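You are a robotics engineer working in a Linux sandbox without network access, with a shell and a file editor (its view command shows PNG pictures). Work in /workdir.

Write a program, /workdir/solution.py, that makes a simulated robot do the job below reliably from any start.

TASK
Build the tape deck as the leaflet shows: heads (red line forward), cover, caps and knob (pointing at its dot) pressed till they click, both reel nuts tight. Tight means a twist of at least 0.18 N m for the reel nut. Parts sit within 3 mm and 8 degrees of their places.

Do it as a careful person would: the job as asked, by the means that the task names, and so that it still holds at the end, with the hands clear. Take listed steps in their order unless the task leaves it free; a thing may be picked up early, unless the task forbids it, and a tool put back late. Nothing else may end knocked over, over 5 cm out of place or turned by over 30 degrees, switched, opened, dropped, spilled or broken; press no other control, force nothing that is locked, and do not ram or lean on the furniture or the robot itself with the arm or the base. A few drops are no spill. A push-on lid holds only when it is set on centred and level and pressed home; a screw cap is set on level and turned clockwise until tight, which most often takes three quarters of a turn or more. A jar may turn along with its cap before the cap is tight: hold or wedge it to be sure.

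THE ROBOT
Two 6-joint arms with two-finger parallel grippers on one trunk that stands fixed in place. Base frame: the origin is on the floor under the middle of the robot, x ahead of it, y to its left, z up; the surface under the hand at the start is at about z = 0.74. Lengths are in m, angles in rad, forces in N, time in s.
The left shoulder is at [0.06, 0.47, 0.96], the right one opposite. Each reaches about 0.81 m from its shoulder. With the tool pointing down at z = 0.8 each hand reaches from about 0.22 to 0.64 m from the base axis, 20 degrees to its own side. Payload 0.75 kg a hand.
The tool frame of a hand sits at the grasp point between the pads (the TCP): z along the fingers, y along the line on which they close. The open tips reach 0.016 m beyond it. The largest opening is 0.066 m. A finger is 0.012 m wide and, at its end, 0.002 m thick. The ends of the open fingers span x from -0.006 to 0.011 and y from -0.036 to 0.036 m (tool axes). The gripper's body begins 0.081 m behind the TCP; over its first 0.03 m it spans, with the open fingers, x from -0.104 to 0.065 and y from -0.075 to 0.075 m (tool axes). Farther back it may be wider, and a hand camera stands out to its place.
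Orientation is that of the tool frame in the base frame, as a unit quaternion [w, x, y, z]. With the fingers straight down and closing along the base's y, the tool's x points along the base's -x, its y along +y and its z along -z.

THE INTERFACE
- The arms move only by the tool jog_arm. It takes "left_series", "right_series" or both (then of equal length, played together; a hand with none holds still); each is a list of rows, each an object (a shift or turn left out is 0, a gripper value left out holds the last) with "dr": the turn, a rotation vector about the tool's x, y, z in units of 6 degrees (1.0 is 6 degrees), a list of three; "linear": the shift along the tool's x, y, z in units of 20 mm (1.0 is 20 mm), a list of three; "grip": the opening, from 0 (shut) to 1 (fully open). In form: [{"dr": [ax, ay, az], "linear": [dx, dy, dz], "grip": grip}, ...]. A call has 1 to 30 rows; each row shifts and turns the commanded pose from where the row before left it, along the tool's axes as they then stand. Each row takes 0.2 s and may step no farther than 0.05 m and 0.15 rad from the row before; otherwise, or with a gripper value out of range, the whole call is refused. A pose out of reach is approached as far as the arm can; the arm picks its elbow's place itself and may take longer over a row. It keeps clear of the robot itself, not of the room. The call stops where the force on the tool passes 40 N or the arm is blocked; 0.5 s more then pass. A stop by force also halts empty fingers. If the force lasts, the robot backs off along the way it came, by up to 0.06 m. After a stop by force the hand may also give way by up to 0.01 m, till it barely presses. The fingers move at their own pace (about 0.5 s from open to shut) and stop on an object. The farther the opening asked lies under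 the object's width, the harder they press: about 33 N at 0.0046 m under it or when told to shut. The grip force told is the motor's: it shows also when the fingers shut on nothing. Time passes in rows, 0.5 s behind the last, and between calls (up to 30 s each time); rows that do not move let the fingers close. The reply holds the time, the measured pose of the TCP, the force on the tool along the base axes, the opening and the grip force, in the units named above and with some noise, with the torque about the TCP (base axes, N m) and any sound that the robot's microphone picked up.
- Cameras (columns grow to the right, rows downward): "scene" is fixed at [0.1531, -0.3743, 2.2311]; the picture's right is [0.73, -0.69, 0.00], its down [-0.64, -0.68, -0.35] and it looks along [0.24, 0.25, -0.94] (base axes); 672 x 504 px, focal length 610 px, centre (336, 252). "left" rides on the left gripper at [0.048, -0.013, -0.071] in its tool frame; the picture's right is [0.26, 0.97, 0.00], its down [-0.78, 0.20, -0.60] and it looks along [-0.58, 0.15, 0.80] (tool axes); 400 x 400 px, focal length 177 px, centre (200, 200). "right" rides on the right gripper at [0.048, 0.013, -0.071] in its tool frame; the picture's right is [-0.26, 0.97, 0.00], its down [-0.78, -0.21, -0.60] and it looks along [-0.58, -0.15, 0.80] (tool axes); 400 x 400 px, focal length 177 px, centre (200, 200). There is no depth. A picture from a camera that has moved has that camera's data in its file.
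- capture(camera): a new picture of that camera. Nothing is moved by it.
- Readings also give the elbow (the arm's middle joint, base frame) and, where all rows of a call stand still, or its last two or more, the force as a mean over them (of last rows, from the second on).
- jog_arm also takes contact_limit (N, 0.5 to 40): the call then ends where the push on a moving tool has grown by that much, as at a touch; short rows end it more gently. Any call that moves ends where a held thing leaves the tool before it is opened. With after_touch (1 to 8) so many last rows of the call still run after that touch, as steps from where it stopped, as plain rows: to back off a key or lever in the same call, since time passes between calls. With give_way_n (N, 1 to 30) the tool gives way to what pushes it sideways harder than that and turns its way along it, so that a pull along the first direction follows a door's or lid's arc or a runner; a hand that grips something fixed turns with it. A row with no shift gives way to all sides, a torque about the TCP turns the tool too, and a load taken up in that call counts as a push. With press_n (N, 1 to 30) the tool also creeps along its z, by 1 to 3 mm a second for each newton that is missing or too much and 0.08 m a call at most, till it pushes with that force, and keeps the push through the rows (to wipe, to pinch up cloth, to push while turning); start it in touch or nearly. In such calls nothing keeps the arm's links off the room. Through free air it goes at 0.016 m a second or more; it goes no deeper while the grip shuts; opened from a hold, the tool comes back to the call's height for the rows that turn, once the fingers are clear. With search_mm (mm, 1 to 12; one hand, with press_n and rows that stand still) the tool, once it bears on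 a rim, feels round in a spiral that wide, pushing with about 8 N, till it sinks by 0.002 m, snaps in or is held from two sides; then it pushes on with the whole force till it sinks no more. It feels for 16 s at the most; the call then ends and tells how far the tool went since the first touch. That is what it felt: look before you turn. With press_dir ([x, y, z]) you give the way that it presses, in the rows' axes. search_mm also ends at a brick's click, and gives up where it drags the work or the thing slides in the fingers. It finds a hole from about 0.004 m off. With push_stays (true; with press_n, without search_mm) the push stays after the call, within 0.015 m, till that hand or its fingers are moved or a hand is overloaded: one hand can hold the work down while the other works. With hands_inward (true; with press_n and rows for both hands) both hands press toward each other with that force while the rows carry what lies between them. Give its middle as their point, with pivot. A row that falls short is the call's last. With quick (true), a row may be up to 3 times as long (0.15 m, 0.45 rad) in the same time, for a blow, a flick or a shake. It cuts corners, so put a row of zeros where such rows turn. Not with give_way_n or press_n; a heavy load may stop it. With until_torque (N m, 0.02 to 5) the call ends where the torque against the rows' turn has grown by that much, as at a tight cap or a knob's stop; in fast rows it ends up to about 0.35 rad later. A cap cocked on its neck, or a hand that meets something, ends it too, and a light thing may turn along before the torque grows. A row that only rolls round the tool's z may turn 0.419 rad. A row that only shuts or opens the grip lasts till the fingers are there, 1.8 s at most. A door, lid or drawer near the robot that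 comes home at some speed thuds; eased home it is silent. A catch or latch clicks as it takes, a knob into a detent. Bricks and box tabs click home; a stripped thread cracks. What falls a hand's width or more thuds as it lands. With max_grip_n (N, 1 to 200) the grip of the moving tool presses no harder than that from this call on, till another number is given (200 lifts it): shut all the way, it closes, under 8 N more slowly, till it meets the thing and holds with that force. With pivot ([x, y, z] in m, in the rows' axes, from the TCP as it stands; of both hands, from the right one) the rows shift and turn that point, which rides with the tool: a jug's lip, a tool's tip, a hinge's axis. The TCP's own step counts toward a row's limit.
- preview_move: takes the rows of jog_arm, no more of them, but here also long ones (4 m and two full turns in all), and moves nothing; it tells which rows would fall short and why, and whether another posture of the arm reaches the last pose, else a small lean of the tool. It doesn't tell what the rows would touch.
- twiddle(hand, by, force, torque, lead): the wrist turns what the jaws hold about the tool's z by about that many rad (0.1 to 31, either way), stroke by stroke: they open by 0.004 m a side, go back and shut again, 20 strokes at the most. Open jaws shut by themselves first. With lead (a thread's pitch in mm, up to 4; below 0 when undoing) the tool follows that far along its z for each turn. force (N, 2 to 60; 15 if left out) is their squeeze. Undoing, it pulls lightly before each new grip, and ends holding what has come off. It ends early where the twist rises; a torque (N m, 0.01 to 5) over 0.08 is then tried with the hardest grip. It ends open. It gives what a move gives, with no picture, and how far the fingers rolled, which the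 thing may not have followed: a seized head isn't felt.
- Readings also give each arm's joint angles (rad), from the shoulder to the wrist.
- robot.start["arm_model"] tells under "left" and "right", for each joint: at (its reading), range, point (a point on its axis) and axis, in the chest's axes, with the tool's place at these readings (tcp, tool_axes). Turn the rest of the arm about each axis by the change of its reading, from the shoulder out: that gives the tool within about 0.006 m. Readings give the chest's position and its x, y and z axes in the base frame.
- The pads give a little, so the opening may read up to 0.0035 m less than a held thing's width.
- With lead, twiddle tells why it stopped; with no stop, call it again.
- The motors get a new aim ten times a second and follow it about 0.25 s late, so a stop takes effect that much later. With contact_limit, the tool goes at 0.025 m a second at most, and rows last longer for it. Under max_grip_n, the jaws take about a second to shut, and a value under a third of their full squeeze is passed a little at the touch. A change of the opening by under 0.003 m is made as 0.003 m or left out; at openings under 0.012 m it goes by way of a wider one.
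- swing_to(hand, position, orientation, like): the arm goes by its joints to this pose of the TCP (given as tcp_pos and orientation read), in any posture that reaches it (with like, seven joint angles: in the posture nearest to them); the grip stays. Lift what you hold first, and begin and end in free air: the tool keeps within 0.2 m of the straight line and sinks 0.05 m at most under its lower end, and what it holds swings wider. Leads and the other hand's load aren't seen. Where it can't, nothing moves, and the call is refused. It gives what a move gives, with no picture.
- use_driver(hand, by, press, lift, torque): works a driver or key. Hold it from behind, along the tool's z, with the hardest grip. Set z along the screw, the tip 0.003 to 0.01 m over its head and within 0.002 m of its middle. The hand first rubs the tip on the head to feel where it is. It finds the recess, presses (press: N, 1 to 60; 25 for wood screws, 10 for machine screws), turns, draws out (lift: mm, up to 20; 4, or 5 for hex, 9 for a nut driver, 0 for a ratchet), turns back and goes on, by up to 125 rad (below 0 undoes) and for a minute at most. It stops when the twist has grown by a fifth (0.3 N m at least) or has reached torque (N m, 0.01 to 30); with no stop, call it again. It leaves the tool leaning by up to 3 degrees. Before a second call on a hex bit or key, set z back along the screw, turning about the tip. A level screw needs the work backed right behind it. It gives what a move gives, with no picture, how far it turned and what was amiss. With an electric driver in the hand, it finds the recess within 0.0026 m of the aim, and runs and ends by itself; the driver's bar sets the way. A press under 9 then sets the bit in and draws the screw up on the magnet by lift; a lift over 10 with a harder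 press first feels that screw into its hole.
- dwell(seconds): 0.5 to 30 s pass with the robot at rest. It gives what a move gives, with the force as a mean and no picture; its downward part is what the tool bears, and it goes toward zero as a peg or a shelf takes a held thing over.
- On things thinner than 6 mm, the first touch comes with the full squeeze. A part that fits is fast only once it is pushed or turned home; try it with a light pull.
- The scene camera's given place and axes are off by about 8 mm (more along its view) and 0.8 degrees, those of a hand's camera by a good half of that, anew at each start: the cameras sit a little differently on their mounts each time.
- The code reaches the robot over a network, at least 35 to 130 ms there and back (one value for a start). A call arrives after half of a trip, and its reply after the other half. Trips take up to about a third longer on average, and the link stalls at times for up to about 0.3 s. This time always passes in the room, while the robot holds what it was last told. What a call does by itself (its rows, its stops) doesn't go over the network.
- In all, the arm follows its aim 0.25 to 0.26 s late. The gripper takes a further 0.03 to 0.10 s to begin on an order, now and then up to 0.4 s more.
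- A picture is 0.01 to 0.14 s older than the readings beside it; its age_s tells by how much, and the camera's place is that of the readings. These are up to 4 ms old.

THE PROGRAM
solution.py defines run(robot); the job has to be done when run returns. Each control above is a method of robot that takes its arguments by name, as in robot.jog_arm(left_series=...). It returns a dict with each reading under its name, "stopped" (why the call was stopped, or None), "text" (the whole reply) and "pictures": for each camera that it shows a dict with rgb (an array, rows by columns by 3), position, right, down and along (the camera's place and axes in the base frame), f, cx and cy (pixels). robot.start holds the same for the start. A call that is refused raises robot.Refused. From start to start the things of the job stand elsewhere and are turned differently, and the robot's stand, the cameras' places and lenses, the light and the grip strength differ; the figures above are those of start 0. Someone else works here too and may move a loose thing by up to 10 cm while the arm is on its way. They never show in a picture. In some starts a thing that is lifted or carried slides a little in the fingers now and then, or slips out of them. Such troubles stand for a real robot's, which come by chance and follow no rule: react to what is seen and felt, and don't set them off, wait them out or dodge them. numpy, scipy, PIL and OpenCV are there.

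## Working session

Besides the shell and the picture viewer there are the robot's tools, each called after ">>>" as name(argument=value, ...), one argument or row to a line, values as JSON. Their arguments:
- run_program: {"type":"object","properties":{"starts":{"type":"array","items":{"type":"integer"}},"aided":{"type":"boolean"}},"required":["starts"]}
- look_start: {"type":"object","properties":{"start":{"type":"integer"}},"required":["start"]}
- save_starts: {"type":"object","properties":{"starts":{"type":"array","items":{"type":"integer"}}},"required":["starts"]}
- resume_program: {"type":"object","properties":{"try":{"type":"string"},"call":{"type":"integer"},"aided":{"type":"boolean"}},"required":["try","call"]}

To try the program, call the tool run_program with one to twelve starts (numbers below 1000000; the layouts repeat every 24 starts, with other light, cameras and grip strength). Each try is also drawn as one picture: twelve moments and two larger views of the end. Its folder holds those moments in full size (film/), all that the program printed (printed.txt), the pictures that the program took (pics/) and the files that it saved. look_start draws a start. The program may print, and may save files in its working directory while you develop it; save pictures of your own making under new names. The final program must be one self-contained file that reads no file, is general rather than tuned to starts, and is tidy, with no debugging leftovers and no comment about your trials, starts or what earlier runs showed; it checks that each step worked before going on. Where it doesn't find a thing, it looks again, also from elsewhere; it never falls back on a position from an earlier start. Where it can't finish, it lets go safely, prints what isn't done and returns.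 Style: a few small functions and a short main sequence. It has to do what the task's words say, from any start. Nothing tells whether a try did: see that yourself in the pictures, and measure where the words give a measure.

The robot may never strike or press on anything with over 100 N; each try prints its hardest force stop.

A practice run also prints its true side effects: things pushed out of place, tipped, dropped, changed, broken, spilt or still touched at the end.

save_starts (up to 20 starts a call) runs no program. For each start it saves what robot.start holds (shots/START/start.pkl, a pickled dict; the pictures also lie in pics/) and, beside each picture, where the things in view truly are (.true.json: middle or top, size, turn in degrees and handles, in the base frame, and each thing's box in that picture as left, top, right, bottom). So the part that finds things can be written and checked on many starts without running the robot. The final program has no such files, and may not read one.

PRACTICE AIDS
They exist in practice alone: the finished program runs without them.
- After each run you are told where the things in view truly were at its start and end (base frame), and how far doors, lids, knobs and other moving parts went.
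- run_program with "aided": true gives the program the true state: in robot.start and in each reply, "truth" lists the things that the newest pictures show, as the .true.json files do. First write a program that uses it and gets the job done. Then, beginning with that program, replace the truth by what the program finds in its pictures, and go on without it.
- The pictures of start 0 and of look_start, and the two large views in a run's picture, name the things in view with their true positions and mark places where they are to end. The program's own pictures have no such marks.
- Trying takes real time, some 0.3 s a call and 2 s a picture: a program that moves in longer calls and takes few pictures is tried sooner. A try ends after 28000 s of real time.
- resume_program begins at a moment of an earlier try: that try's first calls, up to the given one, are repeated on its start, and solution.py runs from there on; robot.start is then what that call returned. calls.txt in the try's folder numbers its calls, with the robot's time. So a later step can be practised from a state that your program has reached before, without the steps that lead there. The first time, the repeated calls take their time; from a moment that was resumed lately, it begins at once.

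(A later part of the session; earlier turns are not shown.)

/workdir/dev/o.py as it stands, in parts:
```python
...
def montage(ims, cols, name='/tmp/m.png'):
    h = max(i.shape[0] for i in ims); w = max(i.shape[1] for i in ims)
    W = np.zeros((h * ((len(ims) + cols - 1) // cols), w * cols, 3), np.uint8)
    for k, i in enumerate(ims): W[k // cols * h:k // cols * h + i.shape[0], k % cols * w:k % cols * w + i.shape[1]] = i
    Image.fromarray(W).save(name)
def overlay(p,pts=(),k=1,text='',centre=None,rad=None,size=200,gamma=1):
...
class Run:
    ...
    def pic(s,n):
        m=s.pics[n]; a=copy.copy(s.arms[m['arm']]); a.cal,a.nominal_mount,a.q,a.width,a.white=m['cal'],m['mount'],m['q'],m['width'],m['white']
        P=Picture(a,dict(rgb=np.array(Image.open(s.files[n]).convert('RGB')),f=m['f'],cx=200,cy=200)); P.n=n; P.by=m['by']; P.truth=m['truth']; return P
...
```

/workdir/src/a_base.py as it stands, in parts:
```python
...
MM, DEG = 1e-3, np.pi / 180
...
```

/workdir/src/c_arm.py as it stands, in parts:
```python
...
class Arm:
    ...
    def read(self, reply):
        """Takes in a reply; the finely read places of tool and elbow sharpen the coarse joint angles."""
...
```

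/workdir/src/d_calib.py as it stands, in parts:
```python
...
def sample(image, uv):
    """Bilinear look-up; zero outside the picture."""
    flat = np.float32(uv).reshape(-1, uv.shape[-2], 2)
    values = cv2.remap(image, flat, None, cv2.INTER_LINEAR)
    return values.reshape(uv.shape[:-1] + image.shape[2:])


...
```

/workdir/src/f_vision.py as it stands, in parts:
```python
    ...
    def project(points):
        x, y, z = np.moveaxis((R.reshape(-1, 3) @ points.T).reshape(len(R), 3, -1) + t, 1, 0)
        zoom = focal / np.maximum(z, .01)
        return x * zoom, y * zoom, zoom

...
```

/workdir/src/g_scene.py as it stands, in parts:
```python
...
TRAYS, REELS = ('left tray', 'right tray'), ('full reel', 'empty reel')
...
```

View /workdir/runs/022_start71/film.png

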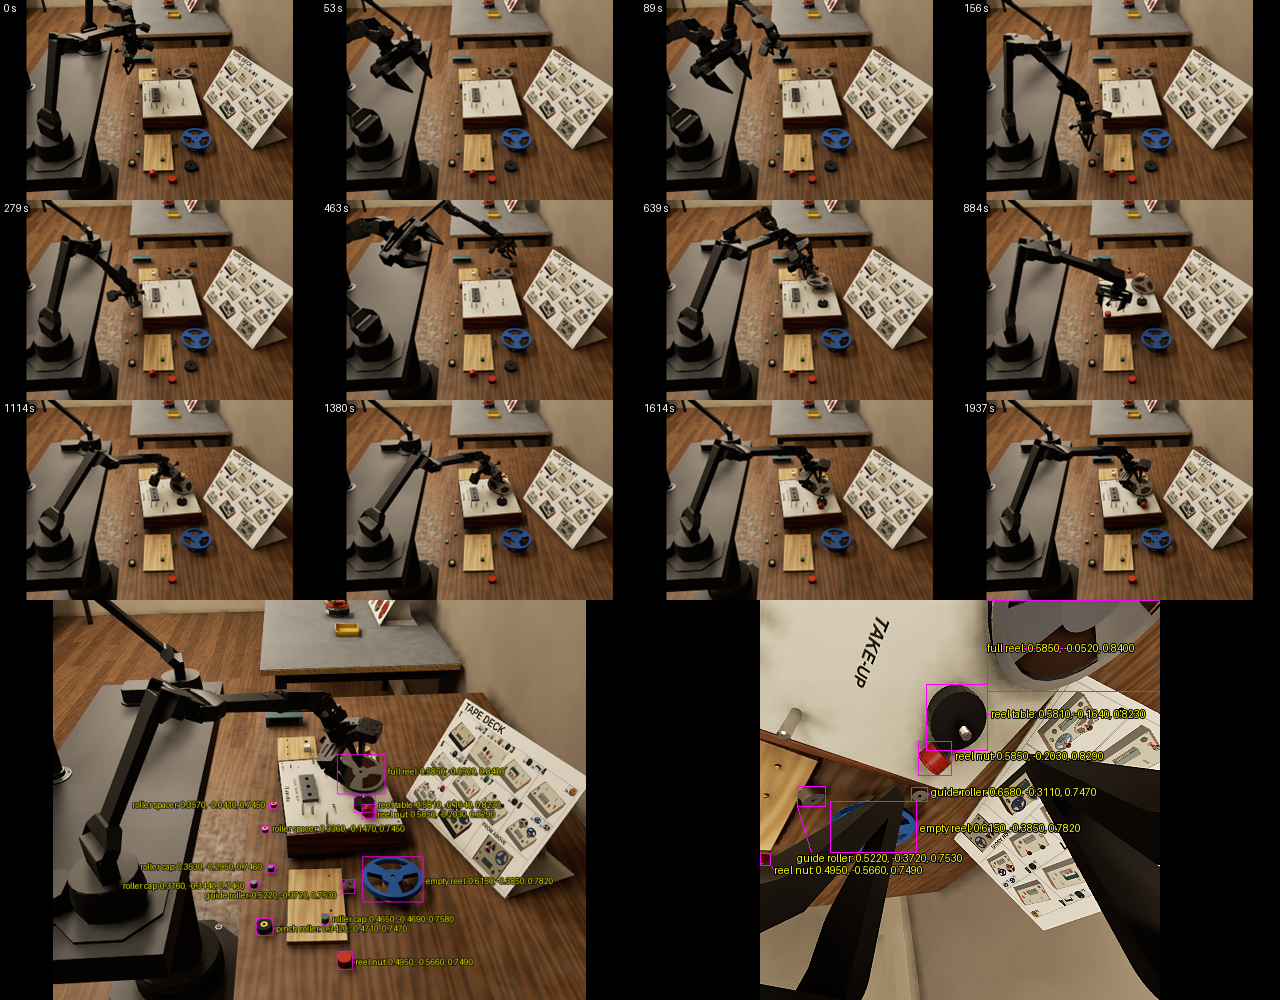

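```bash
cd /workdir && awk '$1>=296 && $1<=311' runs/022_start71/jog.txt | cut -c1-300; echo; awk '$1>=355 && $1<=369' runs/022_start68/jog.txt | cut -c1-300
```

```text
296 640.7 l follow 4   q [ -473  1028  1284 -2145  1012 -2346] tip [ 45.55 123.55  36.87] w 10.5 F [-2.7, 0.5, -0.4] T [0.07, -0.02, 0.05] G 30.5 | left joints allow a turn about the tool's z of: [5.411, -0.698]
297 645.3 l follow 19   q [ -475  1041  1277 -2146  1013 -2340] tip [ 44.76 122.53  30.93] w 10.5 F [-1.7, 0.5, 0.0] T [0.14, 0.09, 0.06] G 31.1 | left joints allow a turn about the tool's z of: [5.411, -0.698]
298 647.7 r follow 8   q [ 592  700  992  330  887 2709] tip [ 53.36  34.34 136.15] w 65.6 F [4.4, 2.9, -0.1] T [-0.02, 0.02, 0.01] G 0.1 | right joints allow a turn about the tool's z of: [0.349, -5.76]
300 650.4 r follow 8   q [ 923  726  936 -504  978 2703] tip [ -3.02  89.81 133.13] w 65.6 F [-2.6, -2.0, -0.8] T [-0.03, 0.05, 0.04] G 0.1 | right joints allow a turn about the tool's z of: [0.349, -5.76]
302 656.4 r follow 23   q [-346 -776 1938 -407  930 2641] tip [-209.91 -529.49  420.93] w 65.6 F [1.0, 1.0, 1.2] T [0.03, 0.04, -0.06] G 0.0 | right joints allow a turn about the tool's z of: [0.349, -5.585]
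303 657.5 r follow 2   q [-255 -739 1908 -493  969 2691] tip [-197.84 -521.93  421.49] w 65.6 F [-1.2, -0.8, -2.2] T [-0.01, -0.04, 0.05] G 0.1 | right joints allow a turn about the tool's z of: [0.349, -5.76]
304 659.3 l follow 5   q [ -472  1062  1260 -2155  1031 -2335] tip [ 45.83 122.64  27.57] w 10.5 F [-7.2, 4.5, 6.7] T [0.45, 0.38, -0.02] G 31.3 | left joints allow a turn about the tool's z of: [5.236, -0.698]
305 660.5 l grip 1   q [ -472  1059  1256 -2162  1037 -2337] tip [ 47.27 122.26  33.15] w 20.3 F [-5.4, 3.6, 9.5] T [0.43, 0.46, -0.03] G 0.0 | left joints allow a turn about the tool's z of: [5.236, -0.698]
306 661.8 l follow 4  stopped in row 3 (left hand): the force on the tool passed its limit at 44 N (the readings are from after the stop); the commanded pose is now the measured one q [ -495  1018  1334 -2187  1041 -2271] tip [ 29.36 117.24  35.34] w 22.1 F [2.8, -3.2, -1.9] T [-0.06, -0.05, 0.04] G
307 663.5 l follow 25  stopped in row 4 (left hand): the force on the tool passed its limit at 40 N (the readings are from after the stop); the commanded pose is now the measured one q [ -501  1004  1352 -2204  1023 -2268] tip [ 29.05 116.9   36.15] w 22.1 F [3.9, -6.9, -3.0] T [-0.15, -0.07, 0.02] 
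308 665.4 l follow 24  stopped in row 5 (left hand): the force on the tool passed its limit at 40 N (the readings are from after the stop); the commanded pose is now the measured one q [ -505   993  1368 -2217  1007 -2269] tip [ 29.13 117.3   36.09] w 22.1 F [3.8, -4.1, -1.9] T [-0.11, -0.03, 0.03] 
309 667.5 l follow 24  stopped in row 5 (left hand): the force on the tool passed its limit at 40 N (the readings are from after the stop); the commanded pose is now the measured one q [ -505   985  1374 -2219   993 -2271] tip [ 30.66 118.41  36.41] w 22.1 F [3.2, -4.7, -2.5] T [-0.13, -0.01, 0.09] 
310 669.5 l follow 24  stopped in row 5 (left hand): the force on the tool passed its limit at 40 N (the readings are from after the stop); the commanded pose is now the measured one q [ -506   980  1380 -2225   981 -2276] tip [ 31.48 118.82  36.45] w 22.1 F [2.5, -4.0, -1.3] T [-0.13, -0.04, 0.04] 
311 671.2 l follow 25  stopped in row 5 (left hand): the force on the tool passed its limit at 40 N (the readings are from after the stop); the commanded pose is now the measured one q [ -508   972  1390 -2236   967 -2278] tip [ 32.62 120.01  36.45] w 22.1 F [3.1, -5.3, -2.9] T [-0.12, -0.07, 0.05] 

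355 810.2 l follow 4   q [ -712  1157   992 -2381   710 -2171] tip [ 39.23 121.67  37.  ] w 10.8 F [-2.5, 2.4, 0.2] T [0.08, 0.07, 0.04] G 33.1 | left joints allow a turn about the tool's z of: [5.236, -0.873]
356 814.8 l follow 19   q [ -715  1163   988 -2402   717 -2157] tip [ 38.95 120.68  36.98] w 10.0 F [-1.5, 1.0, 0.6] T [0.13, 0.08, 0.01] G 32.9 | left joints allow a turn about the tool's z of: [5.236, -0.873]
357 817.5 r follow 9   q [ 219  665 1196  968 1136 1358] tip [ 60.74  14.32 128.98] w 65.8 F [0.4, 0.3, 1.4] T [-0.01, -0.02, -0.05] G 0.0 | right joints allow a turn about the tool's z of: [1.571, -4.363]
359 820.5 r follow 9   q [ 681  579 1120 -100 1065 1628] tip [  4.69  89.69 125.82] w 65.8 F [0.7, 0.7, -1.3] T [-0.03, 0.04, -0.01] G 0.0 | right joints allow a turn about the tool's z of: [1.396, -4.712]
361 825.5 r follow 17   q [-347 -786 1923    0 1050 1555] tip [-201.03 -362.61  400.65] w 65.8 F [1.0, -0.1, 1.6] T [0.02, -0.01, -0.03] G 0.1 | right joints allow a turn about the tool's z of: [1.396, -4.538]
362 826.8 r follow 2   q [-242 -742 1913 -107 1067 1634] tip [-189.15 -356.57  390.69] w 65.8 F [-1.5, 0.0, -2.4] T [0.0, -0.04, 0.01] G 0.2 | right joints allow a turn about the tool's z of: [1.396, -4.538]
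363 828.6 l follow 5   q [ -713  1184   973 -2393   722 -2154] tip [ 38.63 120.69  28.04] w 9.9 F [-0.9, 0.9, 1.8] T [0.13, 0.1, 0.02] G 32.9 | left joints allow a turn about the tool's z of: [5.061, -0.873]
364 829.6 l grip 1   q [ -712  1181   970 -2396   730 -2160] tip [ 39.5  120.25  34.  ] w 20.7 F [-5.0, 6.0, 7.5] T [0.61, 0.69, -0.07] G 0.0 | left joints allow a turn about the tool's z of: [5.061, -0.873]
365 830.9 l follow 4  stopped in row 3 (left hand): the force on the tool passed its limit at 47 N (the readings are from after the stop); the commanded pose is now the measured one q [ -726  1147  1032 -2446   735 -2104] tip [ 31.22 120.21  35.52] w 22.5 F [4.5, -8.5, -2.7] T [-0.19, -0.04, 0.0] G 
366 832.5 l follow 28  stopped in row 4 (left hand): the force on the tool passed its limit at 44 N (the readings are from after the stop); the commanded pose is now the measured one q [ -723  1134  1051 -2448   727 -2109] tip [ 32.55 123.8   35.34] w 22.4 F [0.4, -0.8, -2.3] T [-0.09, -0.02, 0.07] 
367 834.1 l follow 28  stopped in row 4 (left hand): the force on the tool passed its limit at 41 N (the readings are from after the stop); the commanded pose is now the measured one q [ -724  1122  1070 -2455   719 -2108] tip [ 31.81 125.45  35.18] w 22.4 F [-0.4, -1.3, -1.0] T [-0.09, -0.01, 0.0] 
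368 835.9 l follow 28  stopped in row 4 (left hand): the force on the tool passed its limit at 40 N (the readings are from after the stop); the commanded pose is now the measured one q [ -730  1108  1089 -2464   707 -2106] tip [ 29.06 124.87  35.89] w 22.5 F [2.3, -3.2, -2.2] T [-0.13, -0.08, 0.04] 
369 837.8 l follow 28  stopped in row 5 (left hand): the force on the tool passed its limit at 44 N (the readings are from after the stop); the commanded pose is now the measured one q [ -724  1097  1102 -2452   703 -2119] tip [ 30.51 128.58  36.07] w 22.6 F [0.7, -2.7, -3.7] T [-0.11, -0.05, 0.02] 
```

```bash
cd /workdir && export OMP_NUM_THREADS=1 && cat > /tmp/a.py <<'E'
exec(open('/workdir/dev/o.py').read())
ims=[]
for s,ns in ((71,(289,291,299,301)),(68,(348,350,358,360)),(70,(343,345,381,383)),(61,(335,337,359,361))):
    R=Run(22,s)
    for n in ns:
        if n not in R.pics: n=min(R.pics,key=lambda k:abs(k-n))
        p=R.pic(n); ims.append(overlay(p,k=.85,text=f'{s} {n}'))
montage(ims,4)
E
python3 /tmp/a.py
```

```text
(no output)
```

View /tmp/m.png

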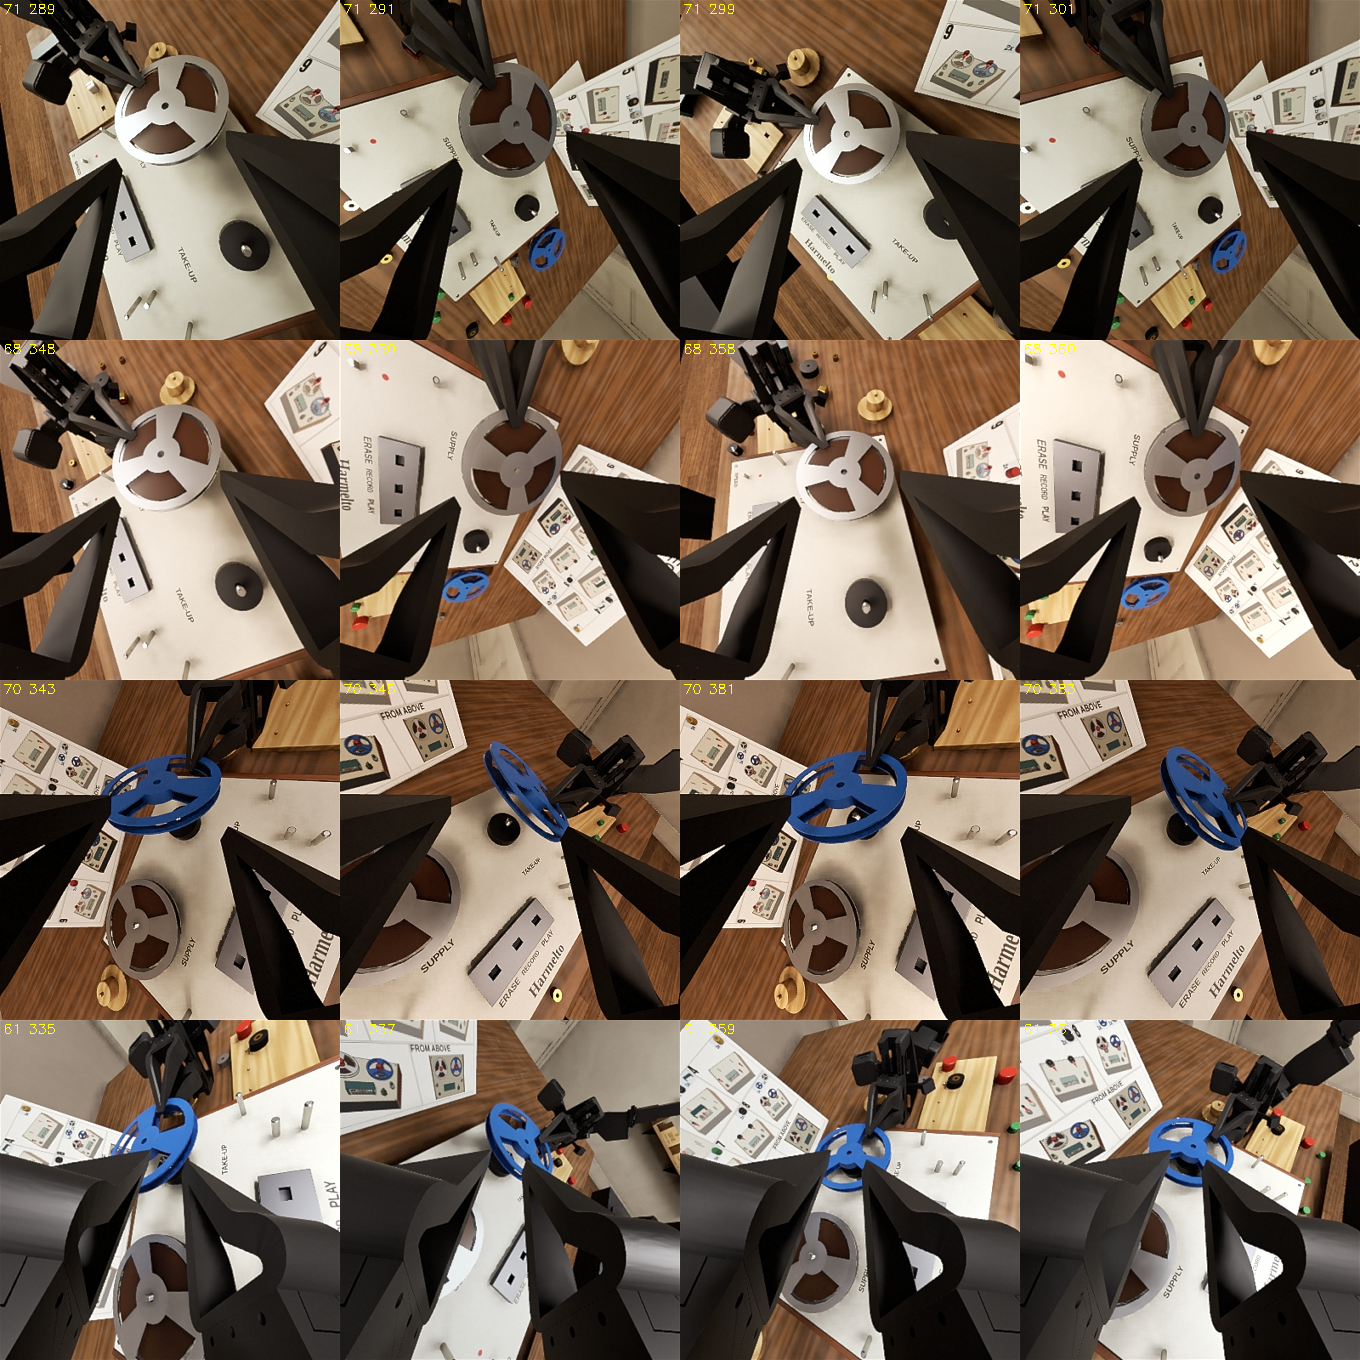

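```bash
cd /workdir && export OMP_NUM_THREADS=1 && cat > /tmp/a.py <<'E'
exec(open('/workdir/dev/o.py').read())
ims=[]
for s in (62,65,71):
    R=Run(22,s)
    for kind in REELS:
        m=[m for m in R.meta if m.get('inspected')==kind][0]
        for n in m['views'][1:]:
            p=R.pic(n); c=m['pose']
            x,y=np.meshgrid(np.linspace(-.07,.07,350),np.linspace(-.07,.07,350),indexing='ij')
            P=np.stack([x,y,0*x+.006],-1)+c[:3,3]
            im=np.uint8(np.clip(255*(sample(p.rgb,p.project(P))/255)**.7,0,255)); im=np.ascontiguousarray(im)
            for r in (10,20,30,40,50,60): 
                for a in np.arange(0,360,10)*DEG: im[int(174.5+r*2.5*np.cos(a)),int(174.5+r*2.5*np.sin(a))]=(255,255,0)
            ims.append(im)
montage(ims,4)
E
python3 /tmp/a.py; cat src/f_vision.py
```

```text
# ---------------------------------------------------------------- finding a shape's pose in pictures

BLURS = (3.2, 1.5, 0)


def paint_map(picture, name):
    """How much each pixel looks like a paint, from 0 to 1."""
    r, g, b = np.moveaxis(picture.rgb / np.float32(picture.arm.white), -1, 0)
    red, blue = np.log((r + 12) / (g + 12)), np.log((b + 12) / (g + 12))
    purple, warm = red + blue, (red - blue) / 2
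    return {'red': lambda: ramp(purple, .12, .45) * ramp(red, .1, .3) * ramp(r, 10, 40),
            'green': lambda: ramp(red, .1, -.1) * ramp(blue, -.04, -.16) * ramp(purple, -.15, -.35),
            'blue': lambda: ramp(warm, -.05, -.25) * ramp(blue, .1, .25),
            'teal': lambda: ramp(red, -.03, -.15) * ramp(abs(blue - .02), .25, .12) * ramp(purple, 0, -.1),
            'brass': lambda: np.maximum(ramp(purple, -.1, -.3) * ramp(red, -.2, -.08), .6 * ramp(g, 215, 240)),
            'pine': lambda: ramp(purple, -.02, -.12) * ramp(warm, .04, .14) * ramp(g, 50, 90),
            'steel': lambda: ramp(abs(warm), .2, .1) * ramp(abs(purple - .03), .2, .1) * ramp(g, 25, 85),
            'white': lambda: ramp(abs(warm), .3, .15) * ramp(g / (cv2.GaussianBlur(g, (0, 0), 3) + 5), 1, 1.4),
            'black': lambda: ramp(abs(warm) + g / 1000, .28, .17) * ramp(abs(purple - .04), .3, .15) * ramp(g, 170, 80),
            'hole': lambda: ramp(g / (cv2.GaussianBlur(g, (0, 0), 3) + 5), .9, .4)}[name]()


def edge_map(rgb):
    """Direction (as a doubled angle) and sharpness of colour edges, near 1 on any clear edge."""
    r, g, b = np.moveaxis(cv2.GaussianBlur(rgb, (0, 0), .6), -1, 0)
    level = cv2.GaussianBlur(r + g + b, (0, 0), 2.5) + 60
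    shares = np.stack([r - g, b - g], -1) / (r + g + b + 40)[..., None]
    slope = [cv2.Scharr(np.dstack([r + g + b, shares]), -1, *d, scale=1 / 32) for d in ((1, 0), (0, 1))]
    dx, dy = (np.dstack([s[..., 0] / level, 6 * s[..., 1:]]) for s in slope)
    doubled = np.dstack([(dy * dy - dx * dx).sum(2), -2 * (dx * dy).sum(2)])
    size = np.sqrt(np.hypot(doubled[..., 0], doubled[..., 1])) + 1e-6
    return doubled / (size * (cv2.dilate(size, np.ones((3, 3))) + .07))[..., None]


def layer(picture, name, level):
    """A picture's map of edges or of one paint at a level of blur, in thousandths."""
    if (name, level) not in picture.layers:
        if BLURS[level]:
            gain = 1 + .45 * BLURS[level] if name == 'edges' else 1
            made = gain * cv2.GaussianBlur(np.float32(layer(picture, name, 2)), (0, 0), BLURS[level] * (1 if name == 'edges' else .6))
        elif name == 'edges':
            made = 1000 * edge_map(picture.rgb) * picture.free[..., None]
        else:
            made = 1000 * paint_map(picture, name) * picture.free
        picture.layers[name, level] = np.int16(made)
    return picture.layers[name, level]


def look_up(image, u, v):
    return cv2.remap(image, u, v, cv2.INTER_LINEAR)


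def agreement(shape, poses, picture, level):
    """How well each pose of the shape explains the picture: about 1 where all fits, 0 where nothing is seen."""
    M = np.float32(picture.view @ poses)
    R, t = M[:, :3, :3], M[:, :3, 3:]
    eye = -(t * R).sum(1)
    focal, (cx, cy) = np.float32(picture.focal), np.float32(picture.centre)
    size = np.float32(shape.scale * focal / max(np.median(t[:, 2]), .03))

    def project(points):
        x, y, z = np.moveaxis((R.reshape(-1, 3) @ points.T).reshape(len(R), 3, -1) + t, 1, 0)
        zoom = focal / np.maximum(z, .01)
        return x * zoom, y * zoom, zoom

    def facing(points, normals):
        return eye @ normals.T - (points * normals).sum(1)

    E = shape.edges
    u, v, zoom = project(E[:, :3])
    du, dv, dz = np.moveaxis((R.reshape(-1, 3) @ E[:, 3:6].T).reshape(len(R), 3, -1), 1, 0)
    du, dv = du - u * dz / focal, dv - v * dz / focal
    length = np.sqrt(du * du + dv * dv) + np.float32(1e-9)
    one, other = facing(E[:, :3], E[:, 6:9]) > 0, facing(E[:, :3], E[:, 9:12]) > 0
    found = look_up(layer(picture, 'edges', level), u + cx, v + cy)
    fits = (found[..., 0] * (du * du - dv * dv) + found[..., 1] * (2 * du * dv)) / (1000 * length)
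    fits -= np.float32(.15) * length * look_up(picture.free, u + cx, v + cy)
    score = (fits * zoom * ((one ^ other) + (one & other) * E[:, 12])).sum(1) / (3.5 * size)
    middle = t[:, :2, 0] * focal / t[:, 2]
    across = np.sign((u - middle[:, :1]) * dv - (v - middle[:, 1:]) * du) * (.06 * size + 1) / length
    inside, outside = (look_up(layer(picture, shape.paint, level), u + cx + k * dv, v + cy - k * du) for k in (-across, across))
    seen = look_up(picture.free, u + cx + across * dv, v + cy - across * du)
    score += ((inside - outside) * seen * length * zoom * (one ^ other)).sum(1) / (9000 * size)
    for paint, S in shape.spots.items():
        u, v, zoom = project(S[:, :3])
        area = np.maximum(facing(S[:, :3], S[:, 3:6]), 0) * zoom * zoom * zoom * (S[:, 6] / focal)
        if shape.mirror and paint in (shape.paint, 'hole'):
            view, up = unit(eye), np.float32(picture.up @ poses[:, :3, :3])
            area *= .2 + .8 * ramp(2 * (view @ S[:, 3:6].T) * (up @ S[:, 3:6].T) - (view * up).sum(1)[:, None], -.1, .3)
        shown = look_up(layer(picture, paint, level), u + cx, v + cy) / np.float32(1000) - S[:, 7]
        score += (shown * area * look_up(picture.free, u + cx, v + cy)).sum(1) / size ** 2 * (.4 if paint == shape.paint else 1)
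    return score


def jitter(poses, noise):
    """Poses shifted and turned about their own origins, along the axes of the frame they are given in."""
    moved = poses.copy()
    moved[:, :3, :3] = Rotation.from_rotvec(noise[:, 3:]).as_matrix() @ poses[:, :3, :3]
    moved[:, :3, 3] += noise[:, :3]
    return moved


def surprise(poses, expected, shifts, angle):
    """What it costs poses to differ from the expected one, given the usual shifts along the axes and the usual turn."""
    moved = (poses[:, :3, 3] - expected[:3, 3]) / shifts
    turned = norm(poses[:, :3, :3] - expected[:3, :3], axis=(1, 2)) / (2 ** .5 * angle)
    return .05 * (np.log1p(moved ** 2).sum(1) + np.log1p(turned ** 2))


def search(shape, pictures, starts, spread, count=600, rounds=9, cost=lambda poses: 0):
    """Best pose and its agreement, sought around the starts; spread gives the doubt in shift and turn."""
    spread = np.array(spread, float)
    pixel = np.mean([norm(p.camera[:3, 3] - starts[0, :3, 3]) / p.focal for p in pictures])
    one_pixel = np.repeat([pixel, pixel / (.6 * shape.scale)], 3)
    poses = starts[np.arange(count) % len(starts)]
    poses, kept = jitter(poses, RANDOM.normal(size=(count, 6)) * spread), poses[:0]
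    few = max(count // 4, 60)
    for step in np.geomspace(max(2.5, .03 * shape.scale / pixel), .12, rounds):
        level = 0 if step > 2 else 1 if step > .8 else 2
        poses = np.r_[kept, poses]
        score = np.mean([agreement(shape, poses, p, level) for p in pictures], 0)
        order = np.argsort(cost(poses) - score)
        kept = poses[order[:max(3, int(few * min(step, 2.5) / 12))]]
        noise = RANDOM.normal(size=(few, 6)) * np.minimum(.6 * step * one_pixel, .5 * spread)
        poses = jitter(kept[np.arange(few) % len(kept)], noise)
    return kept[0], score[order[0]]
```

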